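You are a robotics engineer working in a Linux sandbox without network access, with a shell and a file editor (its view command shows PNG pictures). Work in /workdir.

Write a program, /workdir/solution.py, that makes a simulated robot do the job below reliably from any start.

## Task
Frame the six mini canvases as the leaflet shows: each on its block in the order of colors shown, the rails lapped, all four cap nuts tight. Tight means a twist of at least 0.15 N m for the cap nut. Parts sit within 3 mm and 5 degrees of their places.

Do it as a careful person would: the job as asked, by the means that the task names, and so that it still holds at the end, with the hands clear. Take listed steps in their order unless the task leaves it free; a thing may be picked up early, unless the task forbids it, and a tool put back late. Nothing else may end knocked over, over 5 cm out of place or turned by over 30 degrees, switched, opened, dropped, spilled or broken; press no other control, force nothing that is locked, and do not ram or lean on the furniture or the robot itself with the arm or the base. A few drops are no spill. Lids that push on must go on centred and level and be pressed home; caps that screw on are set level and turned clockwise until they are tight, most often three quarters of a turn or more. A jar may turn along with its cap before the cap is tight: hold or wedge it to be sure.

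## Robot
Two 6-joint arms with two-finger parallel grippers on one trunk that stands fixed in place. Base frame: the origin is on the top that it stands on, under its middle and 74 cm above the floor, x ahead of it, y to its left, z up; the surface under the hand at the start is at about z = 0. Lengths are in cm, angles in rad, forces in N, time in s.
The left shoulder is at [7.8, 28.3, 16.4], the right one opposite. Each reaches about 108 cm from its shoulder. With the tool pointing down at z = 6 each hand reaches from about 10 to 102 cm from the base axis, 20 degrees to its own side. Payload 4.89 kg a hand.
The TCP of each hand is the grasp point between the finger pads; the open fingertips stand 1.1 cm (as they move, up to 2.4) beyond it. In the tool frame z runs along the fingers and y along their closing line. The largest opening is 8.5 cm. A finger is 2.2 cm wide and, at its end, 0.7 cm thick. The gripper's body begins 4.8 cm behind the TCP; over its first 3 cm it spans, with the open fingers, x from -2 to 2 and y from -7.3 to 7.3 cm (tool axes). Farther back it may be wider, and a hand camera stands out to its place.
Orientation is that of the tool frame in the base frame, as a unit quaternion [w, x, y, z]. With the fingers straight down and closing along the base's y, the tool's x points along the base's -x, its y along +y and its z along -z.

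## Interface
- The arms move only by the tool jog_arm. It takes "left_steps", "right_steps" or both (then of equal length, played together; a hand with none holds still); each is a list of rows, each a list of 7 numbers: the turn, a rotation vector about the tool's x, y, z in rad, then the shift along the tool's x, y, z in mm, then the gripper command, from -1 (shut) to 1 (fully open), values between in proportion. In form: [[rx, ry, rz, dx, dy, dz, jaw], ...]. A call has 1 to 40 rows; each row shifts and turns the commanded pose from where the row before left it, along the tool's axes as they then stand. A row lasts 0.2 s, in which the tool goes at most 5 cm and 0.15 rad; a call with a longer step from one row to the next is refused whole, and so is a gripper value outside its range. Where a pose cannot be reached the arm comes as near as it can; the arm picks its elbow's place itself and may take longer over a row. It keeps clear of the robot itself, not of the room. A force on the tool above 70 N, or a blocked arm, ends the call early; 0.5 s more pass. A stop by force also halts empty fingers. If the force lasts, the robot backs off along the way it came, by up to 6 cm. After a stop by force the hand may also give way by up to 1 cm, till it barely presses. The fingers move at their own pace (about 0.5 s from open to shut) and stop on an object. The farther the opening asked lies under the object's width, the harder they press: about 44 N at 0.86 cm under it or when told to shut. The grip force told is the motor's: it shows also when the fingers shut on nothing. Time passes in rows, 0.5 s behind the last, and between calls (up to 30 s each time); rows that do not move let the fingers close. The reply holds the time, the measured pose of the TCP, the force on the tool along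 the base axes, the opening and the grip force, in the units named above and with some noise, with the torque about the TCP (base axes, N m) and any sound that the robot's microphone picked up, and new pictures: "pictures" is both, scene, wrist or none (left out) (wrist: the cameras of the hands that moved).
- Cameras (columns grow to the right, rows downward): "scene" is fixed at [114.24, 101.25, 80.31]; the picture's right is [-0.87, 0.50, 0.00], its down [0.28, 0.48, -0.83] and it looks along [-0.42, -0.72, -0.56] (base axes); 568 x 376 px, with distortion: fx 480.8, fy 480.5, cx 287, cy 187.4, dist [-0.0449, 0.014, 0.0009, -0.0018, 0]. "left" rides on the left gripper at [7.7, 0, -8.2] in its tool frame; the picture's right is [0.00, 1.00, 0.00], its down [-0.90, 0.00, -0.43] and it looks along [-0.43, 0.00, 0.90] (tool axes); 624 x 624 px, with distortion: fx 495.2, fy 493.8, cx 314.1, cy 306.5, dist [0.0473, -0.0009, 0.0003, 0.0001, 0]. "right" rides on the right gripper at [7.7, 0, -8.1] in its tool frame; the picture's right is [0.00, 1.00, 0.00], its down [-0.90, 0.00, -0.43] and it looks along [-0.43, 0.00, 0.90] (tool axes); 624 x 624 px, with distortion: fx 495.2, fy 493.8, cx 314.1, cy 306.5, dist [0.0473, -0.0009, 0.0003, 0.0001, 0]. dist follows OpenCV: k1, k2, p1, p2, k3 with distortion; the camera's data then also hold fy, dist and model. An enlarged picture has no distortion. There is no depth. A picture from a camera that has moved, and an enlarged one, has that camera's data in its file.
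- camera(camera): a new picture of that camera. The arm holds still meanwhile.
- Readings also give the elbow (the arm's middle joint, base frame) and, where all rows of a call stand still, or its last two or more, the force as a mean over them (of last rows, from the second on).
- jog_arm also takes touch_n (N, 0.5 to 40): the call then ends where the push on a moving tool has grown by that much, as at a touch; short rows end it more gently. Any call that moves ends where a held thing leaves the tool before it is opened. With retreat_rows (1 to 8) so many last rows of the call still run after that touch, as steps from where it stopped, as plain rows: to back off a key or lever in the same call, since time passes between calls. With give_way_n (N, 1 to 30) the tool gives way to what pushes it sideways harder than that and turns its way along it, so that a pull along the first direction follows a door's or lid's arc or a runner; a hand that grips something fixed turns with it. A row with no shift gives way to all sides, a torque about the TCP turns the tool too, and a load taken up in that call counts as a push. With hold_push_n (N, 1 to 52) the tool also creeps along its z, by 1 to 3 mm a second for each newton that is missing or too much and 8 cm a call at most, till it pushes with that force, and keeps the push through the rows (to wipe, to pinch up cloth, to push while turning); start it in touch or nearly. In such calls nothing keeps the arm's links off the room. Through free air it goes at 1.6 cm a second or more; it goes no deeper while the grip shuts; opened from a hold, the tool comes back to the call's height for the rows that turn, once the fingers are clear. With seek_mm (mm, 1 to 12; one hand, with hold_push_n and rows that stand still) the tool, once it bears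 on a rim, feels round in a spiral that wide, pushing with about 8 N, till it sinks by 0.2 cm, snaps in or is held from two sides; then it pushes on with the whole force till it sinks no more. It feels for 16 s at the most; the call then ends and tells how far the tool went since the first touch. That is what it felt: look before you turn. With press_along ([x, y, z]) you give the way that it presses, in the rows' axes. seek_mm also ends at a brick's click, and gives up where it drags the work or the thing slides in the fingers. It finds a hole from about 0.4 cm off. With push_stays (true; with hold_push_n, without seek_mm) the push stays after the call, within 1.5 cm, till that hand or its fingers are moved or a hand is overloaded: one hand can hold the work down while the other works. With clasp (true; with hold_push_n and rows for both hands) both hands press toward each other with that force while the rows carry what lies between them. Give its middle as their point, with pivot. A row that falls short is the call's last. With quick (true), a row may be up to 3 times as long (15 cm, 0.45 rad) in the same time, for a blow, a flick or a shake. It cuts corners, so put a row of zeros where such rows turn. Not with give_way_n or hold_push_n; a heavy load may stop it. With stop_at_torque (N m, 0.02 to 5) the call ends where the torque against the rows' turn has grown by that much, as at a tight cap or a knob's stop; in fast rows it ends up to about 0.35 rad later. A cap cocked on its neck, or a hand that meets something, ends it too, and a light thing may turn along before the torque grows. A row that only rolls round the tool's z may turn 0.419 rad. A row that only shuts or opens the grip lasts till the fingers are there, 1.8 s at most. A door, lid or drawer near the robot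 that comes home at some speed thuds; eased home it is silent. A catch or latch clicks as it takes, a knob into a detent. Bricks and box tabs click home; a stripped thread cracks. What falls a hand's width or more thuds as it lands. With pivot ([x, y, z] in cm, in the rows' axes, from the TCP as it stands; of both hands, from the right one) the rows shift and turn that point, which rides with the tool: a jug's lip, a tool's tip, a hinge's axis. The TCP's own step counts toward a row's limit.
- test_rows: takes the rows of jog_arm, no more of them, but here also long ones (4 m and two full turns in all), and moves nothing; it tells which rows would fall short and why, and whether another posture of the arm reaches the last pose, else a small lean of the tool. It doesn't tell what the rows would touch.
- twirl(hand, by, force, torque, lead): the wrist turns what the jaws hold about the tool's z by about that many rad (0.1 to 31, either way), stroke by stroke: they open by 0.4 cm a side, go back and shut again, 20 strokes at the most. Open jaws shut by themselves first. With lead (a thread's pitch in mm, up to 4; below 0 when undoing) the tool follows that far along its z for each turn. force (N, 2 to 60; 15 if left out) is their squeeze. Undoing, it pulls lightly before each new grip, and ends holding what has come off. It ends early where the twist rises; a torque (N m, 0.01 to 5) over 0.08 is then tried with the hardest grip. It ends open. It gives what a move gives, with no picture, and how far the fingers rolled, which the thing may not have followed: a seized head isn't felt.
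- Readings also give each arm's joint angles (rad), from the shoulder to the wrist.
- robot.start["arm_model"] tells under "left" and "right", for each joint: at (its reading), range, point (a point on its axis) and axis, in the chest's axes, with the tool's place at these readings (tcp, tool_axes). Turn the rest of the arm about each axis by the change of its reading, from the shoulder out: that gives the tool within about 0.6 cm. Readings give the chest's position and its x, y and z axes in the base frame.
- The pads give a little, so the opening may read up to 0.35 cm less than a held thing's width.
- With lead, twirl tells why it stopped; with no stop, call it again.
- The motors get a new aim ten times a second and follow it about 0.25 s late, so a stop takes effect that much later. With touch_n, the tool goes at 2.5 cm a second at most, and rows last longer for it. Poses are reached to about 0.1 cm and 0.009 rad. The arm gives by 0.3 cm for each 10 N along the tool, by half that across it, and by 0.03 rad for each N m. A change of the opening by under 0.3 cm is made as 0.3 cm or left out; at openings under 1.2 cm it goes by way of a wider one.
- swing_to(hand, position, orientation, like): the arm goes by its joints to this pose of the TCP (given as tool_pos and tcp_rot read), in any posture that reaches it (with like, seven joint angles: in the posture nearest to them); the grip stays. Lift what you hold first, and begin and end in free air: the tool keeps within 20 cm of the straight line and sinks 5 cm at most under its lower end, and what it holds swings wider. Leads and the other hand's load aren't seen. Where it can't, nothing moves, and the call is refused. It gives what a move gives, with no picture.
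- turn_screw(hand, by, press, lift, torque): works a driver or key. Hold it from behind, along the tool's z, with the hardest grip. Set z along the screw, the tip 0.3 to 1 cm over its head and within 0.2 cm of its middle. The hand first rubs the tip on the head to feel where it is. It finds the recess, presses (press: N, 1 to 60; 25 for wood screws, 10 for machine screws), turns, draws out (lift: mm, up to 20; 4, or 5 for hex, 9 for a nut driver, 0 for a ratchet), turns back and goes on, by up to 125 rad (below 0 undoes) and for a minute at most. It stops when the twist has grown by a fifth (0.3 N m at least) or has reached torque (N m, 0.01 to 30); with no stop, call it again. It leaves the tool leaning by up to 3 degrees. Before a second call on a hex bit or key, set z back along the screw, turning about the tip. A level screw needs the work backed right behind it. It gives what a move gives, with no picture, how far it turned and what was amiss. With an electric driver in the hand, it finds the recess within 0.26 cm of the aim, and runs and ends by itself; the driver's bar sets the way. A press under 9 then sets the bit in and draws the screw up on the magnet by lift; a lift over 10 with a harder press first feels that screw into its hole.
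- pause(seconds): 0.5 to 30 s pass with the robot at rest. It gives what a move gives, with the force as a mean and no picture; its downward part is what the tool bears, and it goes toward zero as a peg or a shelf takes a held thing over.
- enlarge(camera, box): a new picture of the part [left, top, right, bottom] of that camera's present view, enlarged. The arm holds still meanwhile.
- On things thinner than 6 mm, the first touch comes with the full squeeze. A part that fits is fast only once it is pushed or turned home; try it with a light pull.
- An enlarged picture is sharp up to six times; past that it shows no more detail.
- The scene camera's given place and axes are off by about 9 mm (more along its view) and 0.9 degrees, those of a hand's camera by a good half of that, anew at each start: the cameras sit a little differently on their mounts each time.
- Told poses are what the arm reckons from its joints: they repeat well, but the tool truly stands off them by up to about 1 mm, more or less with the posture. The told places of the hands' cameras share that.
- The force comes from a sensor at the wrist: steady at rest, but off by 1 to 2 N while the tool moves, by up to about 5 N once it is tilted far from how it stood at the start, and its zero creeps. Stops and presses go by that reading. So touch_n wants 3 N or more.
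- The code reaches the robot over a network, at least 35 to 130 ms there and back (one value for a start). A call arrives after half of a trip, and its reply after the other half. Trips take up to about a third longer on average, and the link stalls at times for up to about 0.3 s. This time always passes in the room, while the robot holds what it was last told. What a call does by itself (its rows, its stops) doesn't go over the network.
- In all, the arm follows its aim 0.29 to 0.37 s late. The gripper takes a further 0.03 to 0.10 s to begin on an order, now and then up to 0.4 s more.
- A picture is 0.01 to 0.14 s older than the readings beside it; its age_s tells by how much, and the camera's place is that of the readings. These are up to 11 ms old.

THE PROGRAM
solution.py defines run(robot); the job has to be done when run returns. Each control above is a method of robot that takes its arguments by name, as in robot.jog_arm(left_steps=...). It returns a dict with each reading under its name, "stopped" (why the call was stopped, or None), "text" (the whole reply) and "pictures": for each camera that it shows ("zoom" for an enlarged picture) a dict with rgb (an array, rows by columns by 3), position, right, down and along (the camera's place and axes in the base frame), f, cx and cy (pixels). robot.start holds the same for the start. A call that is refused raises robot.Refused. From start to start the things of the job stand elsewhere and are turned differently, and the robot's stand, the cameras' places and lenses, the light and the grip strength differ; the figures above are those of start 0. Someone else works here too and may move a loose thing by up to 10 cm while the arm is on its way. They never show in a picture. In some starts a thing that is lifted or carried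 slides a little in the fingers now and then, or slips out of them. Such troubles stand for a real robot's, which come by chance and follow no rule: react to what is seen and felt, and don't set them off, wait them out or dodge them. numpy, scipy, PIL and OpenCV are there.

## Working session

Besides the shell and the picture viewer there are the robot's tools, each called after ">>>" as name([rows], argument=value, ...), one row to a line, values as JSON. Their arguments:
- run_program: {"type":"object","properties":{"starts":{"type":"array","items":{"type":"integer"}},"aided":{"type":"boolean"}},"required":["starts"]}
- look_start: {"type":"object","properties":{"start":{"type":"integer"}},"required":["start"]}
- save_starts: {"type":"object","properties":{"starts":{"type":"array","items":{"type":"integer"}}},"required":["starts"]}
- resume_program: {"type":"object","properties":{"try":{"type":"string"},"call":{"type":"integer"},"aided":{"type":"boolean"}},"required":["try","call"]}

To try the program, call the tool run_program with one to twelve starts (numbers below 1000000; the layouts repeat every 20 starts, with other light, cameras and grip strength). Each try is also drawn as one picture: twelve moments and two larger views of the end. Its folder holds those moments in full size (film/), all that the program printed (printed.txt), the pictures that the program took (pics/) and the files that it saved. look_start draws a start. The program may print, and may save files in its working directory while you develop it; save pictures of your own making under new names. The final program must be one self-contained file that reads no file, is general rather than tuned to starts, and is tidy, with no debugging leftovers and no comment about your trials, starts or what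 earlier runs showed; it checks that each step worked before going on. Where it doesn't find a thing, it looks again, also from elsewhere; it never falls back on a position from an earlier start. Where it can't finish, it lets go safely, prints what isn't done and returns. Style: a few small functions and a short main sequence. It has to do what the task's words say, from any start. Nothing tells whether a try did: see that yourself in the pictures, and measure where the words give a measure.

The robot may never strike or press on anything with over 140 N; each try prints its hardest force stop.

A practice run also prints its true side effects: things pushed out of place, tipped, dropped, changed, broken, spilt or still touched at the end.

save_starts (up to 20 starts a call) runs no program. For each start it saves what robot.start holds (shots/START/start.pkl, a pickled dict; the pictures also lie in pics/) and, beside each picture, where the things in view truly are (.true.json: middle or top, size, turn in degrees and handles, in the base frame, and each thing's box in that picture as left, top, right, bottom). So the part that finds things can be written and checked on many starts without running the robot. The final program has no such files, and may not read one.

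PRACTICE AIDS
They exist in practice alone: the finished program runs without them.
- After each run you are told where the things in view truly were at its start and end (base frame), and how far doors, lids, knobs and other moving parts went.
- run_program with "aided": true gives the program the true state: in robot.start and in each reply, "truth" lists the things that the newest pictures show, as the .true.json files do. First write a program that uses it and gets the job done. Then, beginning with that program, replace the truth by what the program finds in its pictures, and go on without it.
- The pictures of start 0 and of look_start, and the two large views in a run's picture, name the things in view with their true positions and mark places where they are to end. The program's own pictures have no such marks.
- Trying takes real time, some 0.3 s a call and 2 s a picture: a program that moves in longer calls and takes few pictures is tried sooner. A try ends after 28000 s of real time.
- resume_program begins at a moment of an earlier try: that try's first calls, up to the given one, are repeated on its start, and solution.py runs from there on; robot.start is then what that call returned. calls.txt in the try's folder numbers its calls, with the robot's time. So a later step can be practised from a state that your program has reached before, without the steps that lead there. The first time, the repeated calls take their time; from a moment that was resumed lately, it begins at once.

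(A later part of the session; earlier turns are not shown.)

>>> run_program(starts=[11210,12331,13452,14573,15694,16815,17936,19057,20178,21299])

```text
start 11210: the program ran to its end; ended at 1753 s after 724 calls; force stops 0; side effects: none; picture: runs/035_start11210/film.png
truly, at the start (base frame, cm): frame backboard middle [54.7, 1.4, 2.2], turned 92.0 degrees; long rail middle [48.3, -38.8, 1.9], turned 7.0 degrees; short rail middle [54.0, -32.9, 1.9], turned -177.0 degrees; long rail middle [52.7, -27.2, 1.9], turned -177.0 degrees; short rail middle [46.0, -21.2, 1.9], turned 171.0 degrees; purple mini canvas middle [44.5, 31.0, 1.5], turned 90.0 degrees; pink mini canvas middle [55.5, 39.5, 1.5], turned 90.0 degrees; orange mini canvas middle [49.4, 21.6, 1.5], turned 92.0 degrees; yellow mini canvas middle [66.1, 22.6, 1.5], turned -98.0 degrees; teal mini canvas middle [44.5, 39.5, 1.5], turned 90.0 degrees; blue mini canvas middle [59.2, 30.8, 1.5], turned -172.0 degrees; cap nut middle [67.2, 33.5, 1.6], turned 139.0 degrees; cap nut middle [52.6, 31.3, 1.6], turned 54.0 degrees; cap nut middle [56.7, 17.4, 1.0], turned -175.0 degrees; cap nut middle [64.5, 39.7, 1.6], turned 90.0 degrees; parts board middle [52.5, 31.0, 0.5], turned 90.0 degrees
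truly, at the end (base frame, cm): frame backboard middle [54.5, 1.4, 2.2], turned 92.0 degrees; long rail middle [44.2, 1.2, 2.4], turned 92.0 degrees; short rail middle [54.1, 14.1, 2.4], turned -178.0 degrees; long rail middle [64.7, 1.8, 2.4], turned -88.0 degrees; short rail middle [54.9, -11.2, 2.4], turned -179.0 degrees; purple mini canvas middle [50.5, -5.7, 2.6], turned 92.0 degrees; pink mini canvas middle [50.3, 1.2, 2.6], turned 92.0 degrees; orange mini canvas middle [50.1, 8.3, 2.6], turned 92.0 degrees; yellow mini canvas middle [58.9, -5.4, 2.6], turned -88.0 degrees; teal mini canvas middle [58.7, 1.5, 2.6], turned 92.0 degrees; blue mini canvas middle [58.5, 8.5, 2.6], turned 92.0 degrees; cap nut middle [64.3, 14.3, 4.1], turned 121.0 degrees; cap nut middle [65.1, -10.9, 4.1], turned 10.0 degrees; cap nut middle [43.9, 13.7, 4.1], turned -69.0 degrees; cap nut middle [44.7, -11.5, 4.1], turned 29.0 degrees; paint-stained t-shirt middle [29.0, -53.5, 5.4], its own corners (two of the hem, then the upper outer ends) [[26.9, -62.9, 0.2], [27.3, -59.2, 0.1], [36.8, -63.4, 2.1], [30.6, -63.0, 0.2]], the middle of its top edge [28.9, -48.6, 9.9], 12% lying open
At the canvas on block 4: the arm stopped in row 1 (left hand): the held thing left the tool; the commanded pose is now the measured one.
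At the canvas on block 5: the arm stopped in row 11 (left hand): the held thing left the tool; the commanded pose is now the measured one.
At the short rail 1: the arm stopped in row 4 (right hand): the held thing left the tool; the commanded pose is now the measured one.

start 12331: the program ran to its end; ended at 1487 s after 575 calls; force stops 0; side effects: none; picture: runs/035_start12331/film.png
truly, at the start (base frame, cm): frame backboard middle [56.6, 0.2, 2.2], turned -103.0 degrees; long rail middle [53.9, -39.7, 1.9], turned -176.0 degrees; short rail middle [54.4, -33.9, 1.9], turned -176.0 degrees; long rail middle [51.4, -28.5, 1.9], turned 175.0 degrees; short rail middle [53.5, -22.3, 1.9], turned -176.0 degrees; purple mini canvas middle [44.5, 31.0, 1.5], turned 90.0 degrees; pink mini canvas middle [57.9, 39.1, 1.5], turned -106.0 degrees; orange mini canvas middle [44.5, 22.5, 1.5], turned 90.0 degrees; yellow mini canvas middle [53.9, 23.1, 1.5], turned -105.0 degrees; teal mini canvas middle [44.5, 39.5, 1.5], turned 90.0 degrees; blue mini canvas middle [55.5, 31.0, 1.5], turned 90.0 degrees; cap nut middle [50.9, 36.7, 1.6], turned -52.0 degrees; cap nut middle [62.3, 32.5, 1.6], turned 88.0 degrees; cap nut middle [65.8, 37.3, 1.6], turned -41.0 degrees; cap nut middle [69.8, 19.6, 1.0], turned -90.0 degrees; parts board middle [52.5, 31.0, 0.5], turned 90.0 degrees
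truly, at the end (base frame, cm): frame backboard middle [56.3, 0.3, 2.2], turned -103.0 degrees; long rail middle [46.3, 2.7, 2.4], turned -103.0 degrees; short rail middle [53.5, -12.0, 2.4], turned 167.0 degrees; long rail middle [66.3, -1.9, 2.4], turned -103.0 degrees; short rail middle [59.1, 12.7, 2.4], turned 167.0 degrees; purple mini canvas middle [50.6, -5.6, 2.6], turned 77.0 degrees; pink mini canvas middle [52.2, 1.2, 2.6], turned -103.0 degrees; orange mini canvas middle [53.8, 8.1, 2.6], turned 77.0 degrees; yellow mini canvas middle [58.7, -7.5, 2.6], turned -103.0 degrees; teal mini canvas middle [60.4, -0.7, 2.6], turned 77.0 degrees; blue mini canvas middle [62.0, 6.2, 2.6], turned 77.0 degrees; cap nut middle [63.4, -14.3, 4.1], turned -122.0 degrees; cap nut middle [43.5, -9.7, 4.1], turned 37.0 degrees; cap nut middle [69.0, 10.3, 4.1], turned -97.0 degrees; cap nut middle [49.1, 14.9, 4.1], turned -46.0 degrees; paint-stained t-shirt middle [29.0, -53.5, 5.4], its own corners (two of the hem, then the upper outer ends) [[26.9, -62.9, 0.2], [27.3, -59.2, 0.1], [36.8, -63.4, 2.1], [30.6, -63.0, 0.2]], the middle of its top edge [28.9, -48.6, 9.9], 12% lying open

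start 13452: the program ran to its end; ended at 1546 s after 619 calls; force stops 0; side effects: none; picture: runs/035_start13452/film.png
truly, at the start (base frame, cm): frame backboard middle [51.1, 1.0, 2.2], turned 78.0 degrees; long rail middle [53.0, -38.3, 1.9], turned -179.0 degrees; short rail middle [59.5, -31.4, 1.9], turned -172.0 degrees; long rail middle [52.8, -26.7, 1.9], turned -179.0 degrees; short rail middle [53.6, -20.9, 1.9], turned -179.0 degrees; purple mini canvas middle [44.5, 31.0, 1.5], turned 90.0 degrees; pink mini canvas middle [55.5, 39.5, 1.5], turned 90.0 degrees; orange mini canvas middle [44.5, 22.5, 1.5], turned 90.0 degrees; yellow mini canvas middle [55.5, 22.5, 1.5], turned 90.0 degrees; teal mini canvas middle [44.5, 39.5, 1.5], turned 90.0 degrees; blue mini canvas middle [55.5, 31.0, 1.5], turned 90.0 degrees; cap nut middle [61.2, 33.7, 1.6], turned 88.0 degrees; cap nut middle [64.9, 32.1, 1.6], turned 62.0 degrees; cap nut middle [67.3, 23.1, 1.6], turned -159.0 degrees; cap nut middle [70.0, 40.1, 1.0], turned -88.0 degrees; parts board middle [52.5, 31.0, 0.5], turned 90.0 degrees
truly, at the end (base frame, cm): frame backboard middle [50.8, 1.2, 2.2], turned 77.0 degrees; long rail middle [60.8, -0.9, 2.4], turned -103.0 degrees; short rail middle [48.1, -11.1, 2.4], turned 167.0 degrees; long rail middle [40.8, 3.5, 2.4], turned 77.0 degrees; short rail middle [53.6, 13.6, 2.4], turned 167.0 degrees; purple mini canvas middle [45.2, -4.8, 2.6], turned 78.0 degrees; pink mini canvas middle [46.7, 2.1, 2.6], turned 78.0 degrees; orange mini canvas middle [48.3, 9.0, 2.6], turned 77.0 degrees; yellow mini canvas middle [53.3, -6.5, 2.6], turned 78.0 degrees; teal mini canvas middle [54.9, 0.3, 2.6], turned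 78.0 degrees; blue mini canvas middle [56.4, 7.2, 2.6], turned 77.0 degrees; cap nut middle [38.1, -8.9, 4.1], turned 22.0 degrees; cap nut middle [58.0, -13.3, 4.1], turned 6.0 degrees; cap nut middle [63.5, 11.3, 4.1], turned 169.0 degrees; cap nut middle [43.6, 15.7, 4.1], turned -74.0 degrees; paint-stained t-shirt middle [29.0, -53.5, 5.4], its own corners (two of the hem, then the upper outer ends) [[26.9, -62.9, 0.2], [27.3, -59.2, 0.1], [36.8, -63.4, 2.1], [30.6, -63.0, 0.2]], the middle of its top edge [28.9, -48.6, 9.9], 12% lying open
At the canvas on block 4: the arm stopped in row 2 (left hand): the held thing left the tool; the commanded pose is now the measured one.
At the cap nut 1: the arm stopped in row 4 (left hand): the held thing left the tool; the commanded pose is now the measured one.

start 14573: the program ran to its end; ended at 1753 s after 668 calls; force stops 0; side effects: none; picture: runs/035_start14573/film.png
truly, at the start (base frame, cm): frame backboard middle [55.2, 5.2, 2.2], turned 92.0 degrees; long rail middle [51.8, -34.9, 1.9], turned 1.0 degrees; short rail middle [59.0, -26.4, 1.9], turned 180.0 degrees; long rail middle [58.0, -20.6, 1.9], turned 180.0 degrees; short rail middle [59.0, -14.8, 1.9], turned 180.0 degrees; purple mini canvas middle [49.6, 37.6, 1.5], turned 85.0 degrees; pink mini canvas middle [60.5, 44.5, 1.5], turned 90.0 degrees; orange mini canvas middle [49.8, 28.5, 1.5], turned -174.0 degrees; yellow mini canvas middle [59.5, 24.9, 1.5], turned 178.0 degrees; teal mini canvas middle [50.4, 46.3, 1.5], turned 15.0 degrees; blue mini canvas middle [60.5, 36.0, 1.5], turned 90.0 degrees; cap nut middle [66.9, 26.8, 1.6], turned -11.0 degrees; cap nut middle [69.0, 46.8, 1.6], turned -10.0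 degrees; cap nut middle [72.8, 26.9, 1.6], turned -1.0 degrees; cap nut middle [69.7, 38.7, 1.6], turned 171.0 degrees; parts board middle [58.0, -23.5, 0.5], turned 90.0 degrees
truly, at the end (base frame, cm): frame backboard middle [54.8, 5.2, 2.2], turned 92.0 degrees; long rail middle [44.5, 4.9, 2.4], turned 92.0 degrees; short rail middle [54.3, 17.9, 2.4], turned -178.0 degrees; long rail middle [65.1, 5.6, 2.4], turned 92.0 degrees; short rail middle [55.3, -7.4, 2.4], turned -178.0 degrees; purple mini canvas middle [50.9, -2.0, 2.6], turned 92.0 degrees; pink mini canvas middle [50.6, 5.1, 2.6], turned 92.0 degrees; orange mini canvas middle [50.3, 12.0, 2.6], turned 92.0 degrees; yellow mini canvas middle [59.3, -1.6, 2.6], turned 92.0 degrees; teal mini canvas middle [59.0, 5.4, 2.6], turned -88.0 degrees; blue mini canvas middle [58.7, 12.3, 2.6], turned 93.0 degrees; cap nut middle [65.5, -7.0, 4.1], turned -45.0 degrees; cap nut middle [45.1, -7.8, 4.1], turned -76.0 degrees; cap nut middle [44.1, 17.4, 4.1], turned -19.0 degrees; cap nut middle [64.5, 18.2, 4.1], turned 117.0 degrees; paint-stained t-shirt middle [34.0, -48.5, 5.4], its own corners (two of the hem, then the upper outer ends) [[31.9, -57.9, 0.2], [32.3, -54.2, 0.1], [41.8, -58.4, 2.1], [35.6, -58.0, 0.2]], the middle of its top edge [33.9, -43.6, 9.9], 12% lying open
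At the long rail 2: the fingers met something beside the long rail.
At the short rail 2: the arm stopped in row 3 (right hand): the held thing left the tool; the commanded pose is now the measured one.

start 15694: the program ran to its end; ended at 3270 s after 1444 calls; force stops 0; side effects: none; picture: runs/035_start15694/film.png
truly, at the start (base frame, cm): frame backboard middle [54.7, -0.1, 2.2], turned -173.0 degrees; long rail middle [55.3, -37.4, 1.9], turned 176.0 degrees; short rail middle [56.8, -31.7, 1.9], turned 176.0 degrees; long rail middle [56.2, -25.8, 1.9], turned 176.0 degrees; short rail middle [57.6, -20.1, 1.9], turned 176.0 degrees; purple mini canvas middle [44.5, 31.0, 1.5], turned 90.0 degrees; pink mini canvas middle [55.5, 39.5, 1.5], turned 90.0 degrees; orange mini canvas middle [44.5, 22.5, 1.5], turned 90.0 degrees; yellow mini canvas middle [55.6, 25.3, 1.5], turned 88.0 degrees; teal mini canvas middle [44.5, 39.5, 1.5], turned 90.0 degrees; blue mini canvas middle [64.7, 34.8, 1.5], turned 71.0 degrees; cap nut middle [63.7, 24.2, 1.6], turned -33.0 degrees; cap nut middle [66.6, 19.6, 1.6], turned 149.0 degrees; cap nut middle [61.9, 19.2, 1.6], turned 104.0 degrees; cap nut middle [62.0, 41.4, 1.6], turned 105.0 degrees; parts board middle [52.5, 31.0, 0.5], turned 90.0 degrees
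truly, at the end (base frame, cm): frame backboard middle [62.0, 1.0, 2.2], turned -160.0 degrees; long rail middle [65.6, -8.6, 2.4], turned -160.0 degrees; short rail middle [74.0, 5.3, 2.4], turned -70.0 degrees; long rail middle [58.7, 10.6, 2.4], turned -160.0 degrees; short rail middle [50.2, -3.3, 2.4], turned -70.0 degrees; purple mini canvas middle [54.1, 2.5, 2.6], turned 20.0 degrees; pink mini canvas middle [60.6, 4.9, 2.6], turned 20.0 degrees; orange mini canvas middle [67.2, 7.2, 2.6], turned 20.0 degrees; yellow mini canvas middle [56.9, -5.3, 2.6], turned 20.0 degrees; teal mini canvas middle [63.4, -2.9, 2.6], turned 20.0 degrees; blue mini canvas middle [70.1, -0.5, 2.6], turned 20.0 degrees; cap nut middle [46.7, 6.3, 4.1], turned -46.0 degrees; cap nut middle [70.4, 14.9, 4.1], turned 152.0 degrees; cap nut middle [77.4, -4.3, 4.1], turned 71.0 degrees; cap nut middle [53.7, -12.9, 4.1], turned 46.0 degrees; paint-stained t-shirt middle [29.0, -53.5, 5.4], its own corners (two of the hem, then the upper outer ends) [[26.9, -62.9, 0.2], [27.3, -59.2, 0.1], [36.8, -63.3, 2.1], [30.6, -63.0, 0.2]], the middle of its top edge [28.9, -48.6, 9.9], 12% lying open
At the canvas on block 2: the arm stopped in row 1 (left hand): the held thing left the tool; the commanded pose is now the measured one.
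At the canvas on block 5: the fingers missed the canvas.
At the canvas on block 5: the canvas on block 5 is not to be seen.
At the canvas on block 5: the canvas on block 5 is not to be seen.
At the canvas on block 5: the canvas on block 5 is not to be seen.
At the canvas on block 5: the canvas on block 5 is not to be seen.
At the canvas on block 5: the canvas on block 5 is not to be seen.
At the canvas on block 5: the canvas on block 5 is not to be seen.
At the canvas on block 5: the canvas on block 5 is not to be seen.
At the canvas on block 5: the canvas on block 5 is not to be seen.
Could not assemble: the canvas on block 5 could not be put in.
Not done: canvas on block 3, canvas on block 4, canvas on block 5, canvas on block 6.

start 16815: the program ran to its end; ended at 1434 s after 545 calls; force stops 0; side effects: none; picture: runs/035_start16815/film.png
truly, at the start (base frame, cm): frame backboard middle [50.4, 1.2, 2.2], turned 91.0 degrees; long rail middle [55.7, -39.9, 1.9], turned 177.0 degrees; short rail middle [57.0, -34.1, 1.9], turned 177.0 degrees; long rail middle [49.1, -27.6, 1.9], turned -10.0 degrees; short rail middle [60.2, -21.8, 1.9], turned 178.0 degrees; purple mini canvas middle [44.5, 31.0, 1.5], turned 90.0 degrees; pink mini canvas middle [55.1, 41.5, 1.5], turned 56.0 degrees; orange mini canvas middle [50.2, 22.2, 1.5], turned -171.0 degrees; yellow mini canvas middle [57.9, 22.7, 1.5], turned 3.0 degrees; teal mini canvas middle [44.5, 39.5, 1.5], turned 90.0 degrees; blue mini canvas middle [55.5, 31.0, 1.5], turned 90.0 degrees; cap nut middle [67.1, 17.2, 1.0], turned 178.0 degrees; cap nut middle [66.0, 26.3, 1.6], turned -100.0 degrees; cap nut middle [62.1, 32.6, 1.6], turned 48.0 degrees; cap nut middle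 [64.5, 39.7, 1.6], turned 90.0 degrees; parts board middle [52.5, 31.0, 0.5], turned 90.0 degrees
truly, at the end (base frame, cm): frame backboard middle [50.1, 1.2, 2.2], turned 91.0 degrees; long rail middle [39.8, 1.1, 2.4], turned -89.0 degrees; short rail middle [49.8, 13.9, 2.4], turned -179.0 degrees; long rail middle [60.4, 1.5, 2.4], turned 91.0 degrees; short rail middle [50.4, -11.4, 2.4], turned -179.0 degrees; purple mini canvas middle [46.1, -5.9, 2.6], turned 91.0 degrees; pink mini canvas middle [45.9, 1.1, 2.6], turned 91.0 degrees; orange mini canvas middle [45.8, 8.1, 2.6], turned -89.0 degrees; yellow mini canvas middle [54.4, -5.7, 2.6], turned -89.0 degrees; teal mini canvas middle [54.3, 1.4, 2.6], turned 91.0 degrees; blue mini canvas middle [54.1, 8.3, 2.6], turned 91.0 degrees; cap nut middle [39.6, 13.6, 4.1], turned 164.0 degrees; cap nut middle [60.0, 14.1, 4.1], turned -140.0 degrees; cap nut middle [40.2, -11.6, 4.1], turned -10.0 degrees; cap nut middle [60.6, -11.1, 4.1], turned 20.0 degrees; paint-stained t-shirt middle [29.0, -53.5, 5.4], its own corners (two of the hem, then the upper outer ends) [[26.9, -62.9, 0.2], [27.3, -59.2, 0.1], [36.8, -63.4, 2.1], [30.6, -63.0, 0.2]], the middle of its top edge [28.9, -48.6, 9.9], 12% lying open
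At the short rail 1: the fingers missed the short rail.

start 17936: the program ran to its end; ended at 1499 s after 570 calls; force stops 0; side effects: none; picture: runs/035_start17936/film.png
truly, at the start (base frame, cm): frame backboard middle [49.0, -0.4, 2.2], turned -83.0 degrees; long rail middle [50.5, -39.6, 1.9], turned 171.0 degrees; short rail middle [52.4, -34.0, 1.9], turned 171.0 degrees; long rail middle [52.3, -28.1, 1.9], turned 171.0 degrees; short rail middle [54.2, -22.5, 1.9], turned 171.0 degrees; purple mini canvas middle [44.5, 31.0, 1.5], turned 90.0 degrees; pink mini canvas middle [64.9, 37.1, 1.5], turned 47.0 degrees; orange mini canvas middle [44.5, 22.5, 1.5], turned 90.0 degrees; yellow mini canvas middle [54.5, 18.5, 1.4], turned -90.0 degrees; teal mini canvas middle [47.2, 40.6, 1.5], turned -99.0 degrees; blue mini canvas middle [55.5, 31.0, 1.5], turned 90.0 degrees; cap nut middle [61.0, 22.9, 1.6], turned -113.0 degrees; cap nut middle [60.4, 17.1, 1.0], turned -5.0 degrees; cap nut middle [70.0, 30.9, 1.0], turned -83.0 degrees; cap nut middle [57.1, 25.0, 1.6], turned 163.0 degrees; parts board middle [52.5, 31.0, 0.5], turned 90.0 degrees
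truly, at the end (base frame, cm): frame backboard middle [48.6, -0.3, 2.2], turned -83.0 degrees; long rail middle [38.5, -1.5, 2.4], turned -83.0 degrees; short rail middle [47.1, 12.2, 2.4], turned -173.0 degrees; long rail middle [58.8, 0.9, 2.4], turned -83.0 degrees; short rail middle [50.2, -12.9, 2.4], turned -174.0 degrees; purple mini canvas middle [45.4, -7.8, 2.6], turned 97.0 degrees; pink mini canvas middle [44.6, -0.9, 2.6], turned 97.0 degrees; orange mini canvas middle [43.6, 6.1, 2.6], turned 97.0 degrees; yellow mini canvas middle [53.6, -6.8, 2.6], turned -83.0 degrees; teal mini canvas middle [52.9, 0.2, 2.6], turned -83.0 degrees; blue mini canvas middle [52.0, 7.1, 2.6], turned 97.0 degrees; cap nut middle [40.0, -14.1, 4.1], turned -155.0 degrees; cap nut middle [37.0, 10.9, 4.1], turned -48.0 degrees; cap nut middle [57.2, 13.4, 4.1], turned -64.0 degrees; cap nut middle [60.3, -11.6, 4.1], turned 111.0 degrees; paint-stained t-shirt middle [29.0, -53.5, 5.4], its own corners (two of the hem, then the upper outer ends) [[26.9, -62.9, 0.2], [27.3, -59.2, 0.1], [36.8, -63.4, 2.1], [30.6, -63.0, 0.2]], the middle of its top edge [28.9, -48.6, 9.9], 12% lying open
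At the canvas on block 1: the canvas is not where it was.

start 19057: the program ran to its end; ended at 1874 s after 697 calls; force stops 0; side effects: none; picture: runs/035_start19057/film.png
truly, at the start (base frame, cm): frame backboard middle [50.3, -0.7, 2.2], turned 88.0 degrees; long rail middle [49.5, -38.6, 1.9], turned 173.0 degrees; short rail middle [54.5, -34.0, 1.9], turned -179.0 degrees; long rail middle [50.9, -27.1, 1.9], turned 173.0 degrees; short rail middle [47.3, -20.2, 1.9], turned -7.0 degrees; purple mini canvas middle [44.5, 31.0, 1.5], turned 90.0 degrees; pink mini canvas middle [53.6, 39.4, 1.5], turned -98.0 degrees; orange mini canvas middle [45.9, 19.8, 1.5], turned -172.0 degrees; yellow mini canvas middle [56.7, 20.2, 1.5], turned -48.0 degrees; teal mini canvas middle [44.5, 39.5, 1.5], turned 90.0 degrees; blue mini canvas middle [57.4, 30.4, 1.5], turned -172.0 degrees; cap nut middle [69.8, 32.8, 1.0], turned -94.0 degrees; cap nut middle [64.5, 28.1, 1.6], turned 90.0 degrees; cap nut middle [66.6, 18.1, 1.2], turned -53.0 degrees; cap nut middle [66.0, 38.7, 1.6], turned -75.0 degrees; parts board middle [50.6, -30.0, 0.5], turned 83.0 degrees
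truly, at the end (base frame, cm): frame backboard middle [50.1, -0.7, 2.2], turned 88.0 degrees; long rail middle [60.3, -1.0, 2.4], turned -92.0 degrees; short rail middle [49.6, -13.3, 2.4], turned 178.0 degrees; long rail middle [39.8, -0.3, 2.4], turned 88.0 degrees; short rail middle [50.5, 12.0, 2.4], turned -2.0 degrees; purple mini canvas middle [45.6, -7.5, 2.6], turned 88.0 degrees; pink mini canvas middle [45.9, -0.6, 2.6], turned -92.0 degrees; orange mini canvas middle [46.1, 6.4, 2.6], turned 88.0 degrees; yellow mini canvas middle [54.0, -7.8, 2.6], turned -92.0 degrees; teal mini canvas middle [54.2, -0.8, 2.6], turned 88.0 degrees; blue mini canvas middle [54.5, 6.2, 2.6], turned 87.0 degrees; cap nut middle [60.7, 11.5, 4.1], turned -110.0 degrees; cap nut middle [59.8, -13.7, 4.1], turned 43.0 degrees; cap nut middle [39.4, -12.9, 4.1], turned -14.0 degrees; cap nut middle [40.3, 12.3, 4.1], turned 157.0 degrees; parts board middle [50.6, -30.0, 0.5], turned 83.0 degrees
At the canvas on block 1: the arm stopped in row 4 (left hand): the held thing left the tool; the commanded pose is now the measured one.
At the cap nut 2: the arm stopped in row 5 (left hand): the held thing left the tool; the commanded pose is now the measured one.
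At the cap nut 3: the arm stopped in row 8 (left hand): the held thing left the tool; the commanded pose is now the measured one.

start 20178: the program ran to its end; ended at 1566 s after 528 calls; force stops 0; side effects: none; picture: runs/035_start20178/film.png
truly, at the start (base frame, cm): frame backboard middle [54.7, 4.1, 2.2], turned 93.0 degrees; long rail middle [57.0, -33.5, 1.9], turned 170.0 degrees; short rail middle [52.8, -27.4, 1.9], turned 176.0 degrees; long rail middle [52.2, -21.5, 1.9], turned 176.0 degrees; short rail middle [53.6, -15.8, 1.9], turned 176.0 degrees; purple mini canvas middle [44.5, 36.0, 1.5], turned 90.0 degrees; pink mini canvas middle [55.5, 44.5, 1.5], turned 90.0 degrees; orange mini canvas middle [46.2, 25.3, 1.5], turned 163.0 degrees; yellow mini canvas middle [55.5, 27.5, 1.5], turned 90.0 degrees; teal mini canvas middle [45.4, 46.4, 1.5], turned 122.0 degrees; blue mini canvas middle [55.5, 36.0, 1.5], turned 90.0 degrees; cap nut middle [63.4, 26.1, 1.6], turned 147.0 degrees; cap nut middle [67.7, 30.8, 1.6], turned 85.0 degrees; cap nut middle [66.7, 35.7, 1.6], turned 16.0 degrees; cap nut middle [67.4, 43.4, 1.6], turned -59.0 degrees; leaflet middle [21.4, 12.9, 13.3], turned 92.0 degrees
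truly, at the end (base frame, cm): frame backboard middle [54.5, 4.2, 2.2], turned 93.0 degrees; long rail middle [44.2, 3.7, 2.4], turned -87.0 degrees; short rail middle [53.9, 16.8, 2.4], turned -177.0 degrees; long rail middle [64.8, 4.7, 2.4], turned -87.0 degrees; short rail middle [55.2, -8.4, 2.4], turned -178.0 degrees; purple mini canvas middle [50.7, -3.0, 2.6], turned 92.0 degrees; pink mini canvas middle [50.3, 3.9, 2.6], turned 93.0 degrees; orange mini canvas middle [49.9, 10.9, 2.6], turned 93.0 degrees; yellow mini canvas middle [59.1, -2.6, 2.6], turned 93.0 degrees; teal mini canvas middle [58.7, 4.4, 2.6], turned 93.0 degrees; blue mini canvas middle [58.4, 11.3, 2.6], turned 93.0 degrees; cap nut middle [65.3, -7.9, 4.1], turned 100.0 degrees; cap nut middle [64.0, 17.3, 4.1], turned 49.0 degrees; cap nut middle [43.7, 16.2, 4.1], turned -17.0 degrees; cap nut middle [44.9, -8.9, 4.1], turned -117.0 degrees; paint-stained t-shirt middle [29.0, -48.5, 5.4], its own corners (two of the hem, then the upper outer ends) [[26.9, -57.9, 0.2], [27.3, -54.2, 0.1], [36.8, -58.4, 2.1], [30.6, -58.0, 0.2]], the middle of its top edge [28.9, -43.6, 9.9], 12% lying open

start 21299: the program ran to its end; ended at 1597 s after 551 calls; force stops 0; side effects: none; picture: runs/035_start21299/film.png
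truly, at the start (base frame, cm): frame backboard middle [46.8, 2.7, 2.2], turned 93.0 degrees; long rail middle [56.0, -39.2, 1.9], turned -167.0 degrees; short rail middle [55.7, -33.3, 1.9], turned -167.0 degrees; long rail middle [55.0, -27.2, 1.9], turned -175.0 degrees; short rail middle [54.3, -20.8, 1.9], turned 8.0 degrees; purple mini canvas middle [44.5, 31.0, 1.5], turned 90.0 degrees; pink mini canvas middle [59.5, 41.7, 1.5], turned 22.0 degrees; orange mini canvas middle [44.5, 22.5, 1.5], turned 90.0 degrees; yellow mini canvas middle [55.5, 22.5, 1.5], turned 90.0 degrees; teal mini canvas middle [44.5, 39.5, 1.5], turned 90.0 degrees; blue mini canvas middle [55.5, 31.0, 1.5], turned 90.0 degrees; cap nut middle [66.9, 20.7, 1.6], turned 41.0 degrees; cap nut middle [61.9, 26.6, 1.6], turned 69.0 degrees; cap nut middle [62.6, 33.5, 1.6], turned -98.0 degrees; cap nut middle [69.9, 38.9, 1.0], turned -94.0 degrees; parts board middle [54.0, -30.7, 0.5], turned 103.0 degrees
truly, at the end (base frame, cm): frame backboard middle [46.5, 2.7, 2.2], turned 92.0 degrees; long rail middle [56.7, 3.1, 2.4], turned -87.0 degrees; short rail middle [47.0, -9.9, 2.4], turned -178.0 degrees; long rail middle [36.2, 2.3, 2.4], turned -88.0 degrees; short rail middle [46.0, 15.3, 2.4], turned 2.0 degrees; purple mini canvas middle [42.6, -4.5, 2.6], turned 93.0 degrees; pink mini canvas middle [42.3, 2.4, 2.6], turned -87.0 degrees; orange mini canvas middle [42.0, 9.5, 2.6], turned 92.0 degrees; yellow mini canvas middle [51.0, -4.2, 2.6], turned 93.0 degrees; teal mini canvas middle [50.7, 2.8, 2.6], turned 92.0 degrees; blue mini canvas middle [50.4, 9.8, 2.6], turned 93.0 degrees; cap nut middle [56.1, 15.7, 4.1], turned 6.0 degrees; cap nut middle [57.2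, -9.5, 4.1], turned 28.0 degrees; cap nut middle [36.8, -10.4, 4.1], turned -155.0 degrees; cap nut middle [35.7, 14.8, 4.1], turned -48.0 degrees; parts board middle [54.0, -30.7, 0.5], turned 103.0 degrees
```

```bash
cd /workdir && ls runs/035_start15694 runs/035_start15694/film && ls runs/035_start15694/pics | wc -l && head -5 runs/035_start15694/calls.txt | cut -c1-300 && wc -l src/*.py && ls dev
```

```text
runs/035_start15694:
calls.txt
film
film.png
pics
printed.txt
solution.py

runs/035_start15694/film:
00_0s.png
01_58s.png
02_144s.png
03_202s.png
04_346s.png
05_568s.png
06_1026s.png
07_1433s.png
08_1822s.png
09_2148s.png
10_2699s.png
11_3270s.png
1006
1 5.1 s jog_arm
2 5.2 s camera
3 6.7 s jog_arm
4 7.6 s jog_arm
5 8.9 s jog_arm
  280 src/a_geometry.py
  195 src/b_vision.py
  222 src/c_find.py
  145 src/d_arm.py
  171 src/e_plan.py
  249 src/f_bench.py
  305 src/g_work.py
   11 src/z_main.py
 1578 total
build.sh
cal.pkl
cal2.pkl
common.py
data.py
devlib.py
drop.py
e1.py
e2.py
e3.py
e4.py
e5.py
full.py
full.sh
leaf.py
lg
lib0.py
meas.py
mont.py
mount0R.npy
r_leaf2.py
scenes0.png
scenes1.png
scenes2.png
scenes3.png
seed.py
solution_031.py
src_ctx6
src_ctx7
sub.py
survey.py
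t1.py
t2.py
t3.py
t4.py
t_arm.py
t_arm2.py
t_board.py
t_c.py
t_cal.py
t_col.py
t_col2.py
t_col3.py
t_find.py
t_fit.py
t_hem.py
t_k.py
t_k2.py
t_k3.py
t_leaf.py
t_n.py
t_plan.py
t_plan2.py
t_re.py
t_reach.py
t_rev.py
t_sym.py
t_tr.py
t_v.py
t_v2.py
t_v3.py
tri.py
truth.txt
v.png
vis0.py
```

View /workdir/runs/035_start15694/film.png

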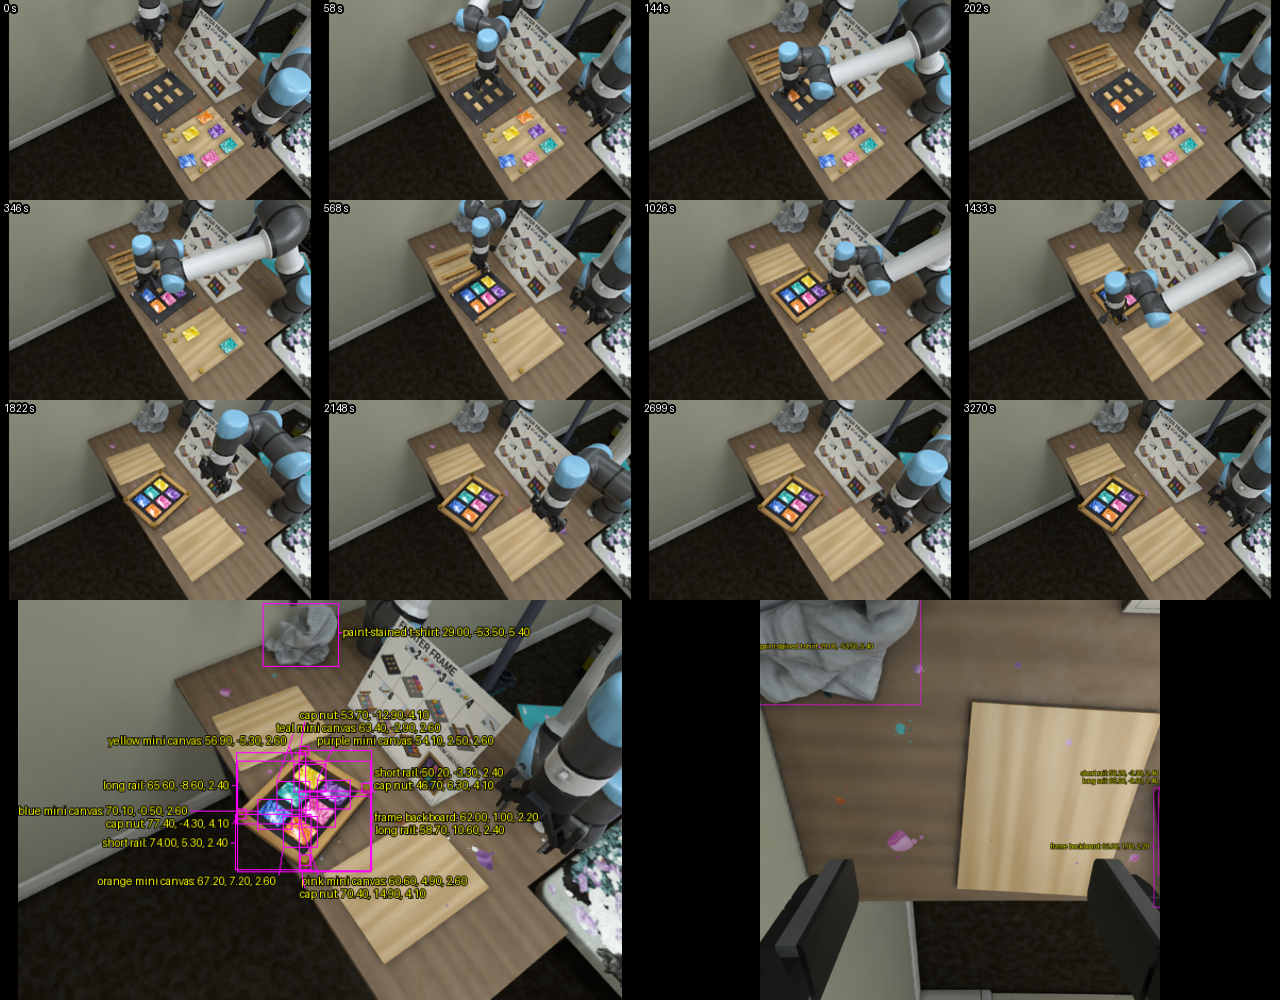

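```bash
cd /workdir && cat src/g_work.py src/z_main.py
```

```text
# ---------------------------------------------------------------- handling the parts

IN_HAND = (0.5, 0.1, 0.3, 0.01, 0.08, 0.015)
SLID_IN_HAND = (1.3, 0.1, 0.5, 0.01, 0.25, 0.015)
THREAD_PITCH_MM = 1.0
# For each run of strokes: the fingertips' height as the nut runs down, and the twist in N m to stop at.
# Tight is 0.15 N m; the margin over that shrinks in the later runs, in case the fingers slip first.
NUT_RUNS = ((4.3, 0.24), (4.05, 0.24), (3.9, 0.24), (3.9, 0.21), (3.9, 0.19), (3.9, 0.17))


def reach(bench, grip):
    """Look closely at the part and bring the open fingers round it; False if it lies otherwise than was planned for."""
    hand, planned = grip.hand, grip.part
    hand.open_to(grip.opening)
    views, others = bench.look_closely(hand, grip.tool), bench.others(planned)
    grip.part = locate(planned, views, others, tries=8)
    if planned.shape is NUT and not convinces(grip.part, SURE):
        grip.part = best([grip.part, identify(NUT, flat(*grip.part.pose[:3, 3]), views, others)])
    moved = gap(grip.part.pose, planned.pose)
    if grip.part.score < LIKELY or (moved > 0.2 and not convinces(grip.part, LIKELY)):
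        raise Setback(f"the {planned.name} is not where it was")
    bench.loose[bench.loose.index(planned)] = grip.part
    if moved > 0.5 or swing(grip.part.pose, planned.pose) > 0.15:
        bench.tried.pop()
        return False
    hand.settle(grip.tool @ shift(z=-2.5))
    if hand.feel(grip.tool) and gap(hand.pose, grip.tool) > 0.7:
        back_off(hand, grip.opening)
        raise Setback(f"the fingers met something beside the {planned.name}")
    return True


def lift(bench, grip):
    hand = grip.hand
    hand.open_to(grip.width - 0.9)
    if abs(hand.opening - grip.width + 0.1) > 0.35:
        back_off(hand, grip.opening)
        raise Setback(f"the fingers missed the {grip.part.name}")
    bench.loose.remove(grip.part)
    hand.grip, grip.hold = grip, inv(grip.part.pose) @ hand.pose
    hand.move(shift(z=HOVER + 0.5) @ hand.pose, step=2)


def back_off(hand, opening):
    """Open the fingers, draw them out along their length and rise."""
    hand.open_to(opening)
    hand.grip = None
    hand.glide(hand.pose @ shift(z=-2.5), step=1.5)
    hand.move(shift(z=HOVER - 2) @ hand.pose, step=2)


def set_down(bench, grip, pose):
    """Leave the held part on the table at this pose, by touch."""
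    hand, tool = grip.hand, pose @ grip.hold
    hand.move(shift(z=max(tool[2, 3] + HOVER - hand.pose[2, 3], 0)) @ hand.pose, step=2)
    bench.travel(hand, shift(z=HOVER + 1) @ tool)
    hand.feel(shift(z=-0.4) @ tool)
    back_off(hand, grip.width + 0.5)


def line_up(bench, grip, seat):
    """See the held part and its seat in one picture; gives the part's pose when seated."""
    hand, part = grip.hand, grip.part
    tool = bench.board.pose @ seat @ grip.hold
    inward = np.sign(tool[:3, 1] @ (bench.board.pose - tool)[:3, 3])
    sight = np.array(HANDLING[part.shape].sight) * [1, inward, -1]
    views = [bench.look(hand, shift(*tool[:2, :2] @ sight[:2], sight[2]) @ tool)]
    held = part.at(hand.pose @ inv(grip.hold), 0.0)
    for spread in (IN_HAND, SLID_IN_HAND):
        if held.score < 0.85:
            held = best([held, fit(held, views, spread, axes=hand.pose[:3, :3])])
    if held.score < SURE or not hand.holds_something() or swing(inv(held.pose) @ hand.pose, grip.hold) > 0.4:
        raise Setback(f"the {part.name} has slipped in the fingers")
    grip.hold = inv(held.pose) @ hand.pose
    bench.follow_board(views, held)
    goal = bench.board.pose @ seat
    if part.shape is NUT:
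        stud = fit(Thing("stud", STUD, flat(*goal[:2, 3], 0)), views, (0.1, 0.1, 0, 0, 0, 0), [held, *bench.fixed()[1:]])
        goal[:2, 3] = (stud if stud.score > SURE else part.at(goal)).pose[:2, 3]
    return goal


def lower(bench, grip, seat):
    """Bring the held part down into its seat, or a nut onto its stud; gives the seat's pose."""
    hand, shape = grip.hand, grip.part.shape

    def sink_to(height, force=4.0):
        return hand.feel(shift(z=tool[2, 3] + height - hand.pose[2, 3]) @ hand.pose, force)

    for _ in range(3):
        goal = line_up(bench, grip, seat)
        tool = goal @ grip.hold
        above = shift(z=HANDLING[shape].entry + 0.5) @ tool
        hand.move(shift(z=1) @ above)
        hand.settle(above, carry(inv(grip.hold), ends_of(shape)))
        if shape not in RAILS:
            sink_to(-0.4)
        elif not sink_to(1.35):
            # The laps only mesh with the rails pushed outward on their studs.
            outward = np.sign(tool[:3, 1] @ (tool - bench.board.pose)[:3, 3])
            hand.move(hand.pose @ shift(y=0.17 * outward) @ turn(z=-0.008 * outward), step=0.1)
            sink_to(-0.4, 9.0)
        if hand.holds_something() and hand.pose[2, 3] < tool[2, 3] + (0.8 if shape is NUT else 0.45):
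            return goal
        hand.move(shift(z=1) @ above, step=1)
    raise Setback(f"the {grip.part.name} does not go in")


def tighten(grip, goal):
    """Turn a nut that sits on its stud till it is tight, centring the open fingers on it before each run of strokes."""
    hand = grip.hand
    hand.open_to(grip.width + 1.1)
    hand.grip = None
    for tips, torque in NUT_RUNS:
        hand.settle(flat(*goal[:2, 3], tips + tip_reach(grip.width), heading(hand.pose) + PI) @ DOWN)
        if "torque asked for" in (hand.twirl(by=25, force=15, torque=torque, lead=THREAD_PITCH_MM) or ""):
            return
    back_off(hand, grip.width + 1.1)
    raise Setback("the cap nut has not come tight")


def check(bench, hand, step, tool):
    """See that the part stayed in its seat when let go; gives it as it sits."""
    views = bench.look_closely(hand, tool)
    bench.follow_board(views, step.at(bench.board.pose @ step.pose))
    seat = bench.board.pose @ step.pose
    part = locate(step.at(seat), views, bench.fixed()[1:])
    if part.score < LIKELY or not sits(part, seat):
        raise Setback(f"the {step.name} does not sit right")
    return replace(part, name=NAMES[part.shape])


# ---------------------------------------------------------------- the job

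def steps_for(colours):
    """The leaflet's steps in their order, each as the part in its seat."""
    return [*(Thing(f"canvas on block {n}", CANVAS, flat(*BLOCKS[k], CANVAS_SEAT, PI / 2), colour=colours[k])
              for n, k in enumerate((2, 1, 0, 5, 4, 3), 1)),
            *(Thing(f"long rail {n}", LONG_RAIL, flat(0, y, 2.4)) for n, y in enumerate((STUD_Y, -STUD_Y), 1)),
            *(Thing(f"short rail {n}", SHORT_RAIL, flat(x, 0, 2.4, PI / 2)) for n, x in enumerate((STUD_X, -STUD_X), 1)),
            *(Thing(f"cap nut {n}", NUT, flat(x, y, 4.1)) for n, (x, y) in enumerate(STUDS, 1))]


def parts_for(bench, step):
    """The loose parts that would do for this step; canvases are paired with the blocks by hue."""
    parts = [part for part in bench.loose if part.shape is step.shape]
    if step.shape is not CANVAS or not parts:
        return parts
    steps = [other for other in bench.to_do if other.shape is CANVAS]
    wanted, seen = (np.array([complex(*thing.colour[:2]) for thing in things]) for things in (steps, parts))
    apart = np.abs(np.angle(wanted[:, None] * seen.conj()))
    return [parts[j] for i, j in zip(*linear_sum_assignment(apart ** 2)) if steps[i] is step and apart[i, j] < 0.6]


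def untried(options, tried):
    """The grips, made dearer where like ones have failed, most of all the slanting ones; twice failed, they are left out."""
    for grip in options:
        here = [earlier for earlier in tried if gap(grip.part.pose, earlier.part.pose) < 1]
        alike = [earlier.hand for earlier in here
                 if gap(grip.tool, earlier.tool) < 2.5 and abs(grip.tool[:3, 1] @ earlier.tool[:3, 1]) > 0.9]
        if len(alike) < 2:
            slanting = lean(grip.tool) < 2.9
            yield replace(grip, cost=grip.cost + 1.5 * len(alike) + (grip.hand in alike) + 6 * len(here) * slanting)


def prepare_move(bench, parts, goals_for):
    """The best way to bring one of the parts to one of its goals, with the leaflet out of the arm's way; or None."""
    options = [grip for part in parts for grip in grips(part, bench.hands, bench.others(part), bench.leaflet)]
    move = best_move(untried(options, bench.tried), goals_for, bench.others, bench.leaflet)
    if move:
        grip, goal = move
        poses = [grip.tool, goal @ grip.hold]
        if grip.part.shape is NUT and lean(poses[1]) > 3:
            poses += [poses[1] @ turn(z=roll - grip.hand.arm.roll(poses[1])) for roll in np.linspace(-2.9, 2.9, 13)]
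        alike = [thing for thing in bench.loose + riding(bench.board.pose, bench.to_do) if thing.shape is grip.part.shape]
        bench.tried.append(grip)
        make_room(bench, grip.hand, poses, [shift(z=2) @ shift(*thing.pose[:3, 3]) @ DOWN for thing in alike])
    return move


def rearrange(bench, parts):
    """Set one of the parts down on a free spot, or else a neighbour, so that it can be taken better.

    As a last resort, a seated canvas that hems it in is counted as loose again.
    """
    def spacing(other):
        return room(other.boxes(2.0), parts)

    neighbours = sorted((other for other in bench.loose if other not in parts and spacing(other) < 0), key=spacing)
    for part in [*parts, *neighbours]:
        spots = free_spots(part, bench.homes, bench.others(part if lean(part.pose) > 0.6 else None))
        move = prepare_move(bench, [part], lambda grip: resting_goals(grip, spots))
        if move:
            grip, goal = move
            if reach(bench, grip):
                lift(bench, grip)
                set_down(bench, grip, goal)
                bench.loose.append(fallen(part, goal))
                bench.tried.pop()
            return
    step, canvas = min(bench.seated_canvases(), key=lambda pair: spacing(pair[1]), default=(None, None))
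    if step is None or spacing(canvas) > -1:
        bench.tried = []
        raise Setback(f"the fingers find no hold on the {parts[0].name}")
    del bench.seated[step]
    bench.loose.append(canvas)


def advance(bench, step):
    """Make one move toward a step; gives the seated part if the step is done."""
    seat, parts = bench.board.pose @ step.pose, parts_for(bench, step)
    if not parts:
        raise Setback(f"the {step.name} is not to be seen")
    there = [part for part in parts if sits(part, seat, 1.0 if step.shape is NUT else 0.3)]
    if there and step.shape is not NUT:
        bench.loose.remove(there[0])
        return there[0]
    move = prepare_move(bench, there or parts, lambda grip: seat_goals(grip, seat))
    if not move:
        rearrange(bench, parts)
        return None
    grip, goal = move
    if not reach(bench, grip):
        return None
    if there:
        bench.loose.remove(grip.part)
        goal = grip.part.pose
    else:
        lift(bench, grip)
        goal = lower(bench, grip, inv(bench.board.pose) @ goal)
    tool = goal @ grip.hold
    if step.shape is NUT:
        tighten(grip, goal)
    back_off(grip.hand, grip.width + (1.1 if step.shape is NUT else 0.5))
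    return check(bench, grip.hand, step, tool)


def empty_hands(bench):
    """Put back what a hand still holds, or else set it down gently where it is."""
    for hand in bench.hands:
        if hand.grip and hand.holds_something():
            try:
                set_down(bench, hand.grip, hand.grip.part.pose)
            except Setback:
                hand.glide(shift(z=-hand.pose[2, 3]) @ hand.pose, step=0.4, touch_n=4)
        if hand.grip or hand.pose[2, 3] < 7:
            back_off(hand, hand.opening + 0.5)


def install(bench, step):
    """Carry a step through; after a setback, look over the table and try again."""
    setbacks, upset, bench.tried = 0, False, []
    for _ in range(24):
        try:
            if upset:
                empty_hands(bench)
                survey(bench)
                upset = False
            part = advance(bench, step)
            if part:
                bench.seated[step] = part.at(inv(bench.board.pose) @ part.pose)
                return
        except Setback as setback:
            print(f"At the {step.name}: {setback}.")
            setbacks, upset = setbacks + 1, True
            if setbacks == 8:
                break
    raise Unfinished(f"the {step.name} could not be put in")


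def prepare(bench):
    """Read the leaflet, calibrate the cameras and find the parts."""
    first_views = view_leaflet(bench)
    bench.leaflet_home = bench.leaflet.pose
    table_views = view_backboard(bench)
    learn_camera(bench, bench.right)
    bench.leaflet_home = find_leaflet(first_views).pose
    leaflet_views = view_leaflet(bench)
    bench.steps = steps_for(read_plan(leaflet_views, bench.leaflet))
    learn_camera(bench, bench.left)
    survey(bench, table_views)
    bench.homes = list(bench.loose)


def assemble(bench):
    """Do the steps in their order, then look the frame over."""
    prepare(bench)
    for _ in range(2 * len(bench.steps)):
        install(bench, bench.to_do[0])
        if not bench.to_do:
            survey(bench)
        if not bench.to_do:
            return


def put_leaflet_back(bench):
    if bench.leaflet_home is not None:
        move_leaflet(bench, bench.leaflet_home)


def clear_hands(bench):
    for hand in bench.hands:
        bench.park(hand)


def run(robot):
    bench = Bench(robot)
    for stage in (assemble, empty_hands, put_leaflet_back, clear_hands):
        try:
            stage(bench)
        except (Unfinished, Setback, robot.Refused) as trouble:
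            print(f"Could not {stage.__name__.replace('_', ' ')}: {trouble}.")
    if bench.to_do or not bench.seated:
        print(f"Not done: {', '.join(step.name for step in bench.to_do) or 'the whole frame'}.")
```

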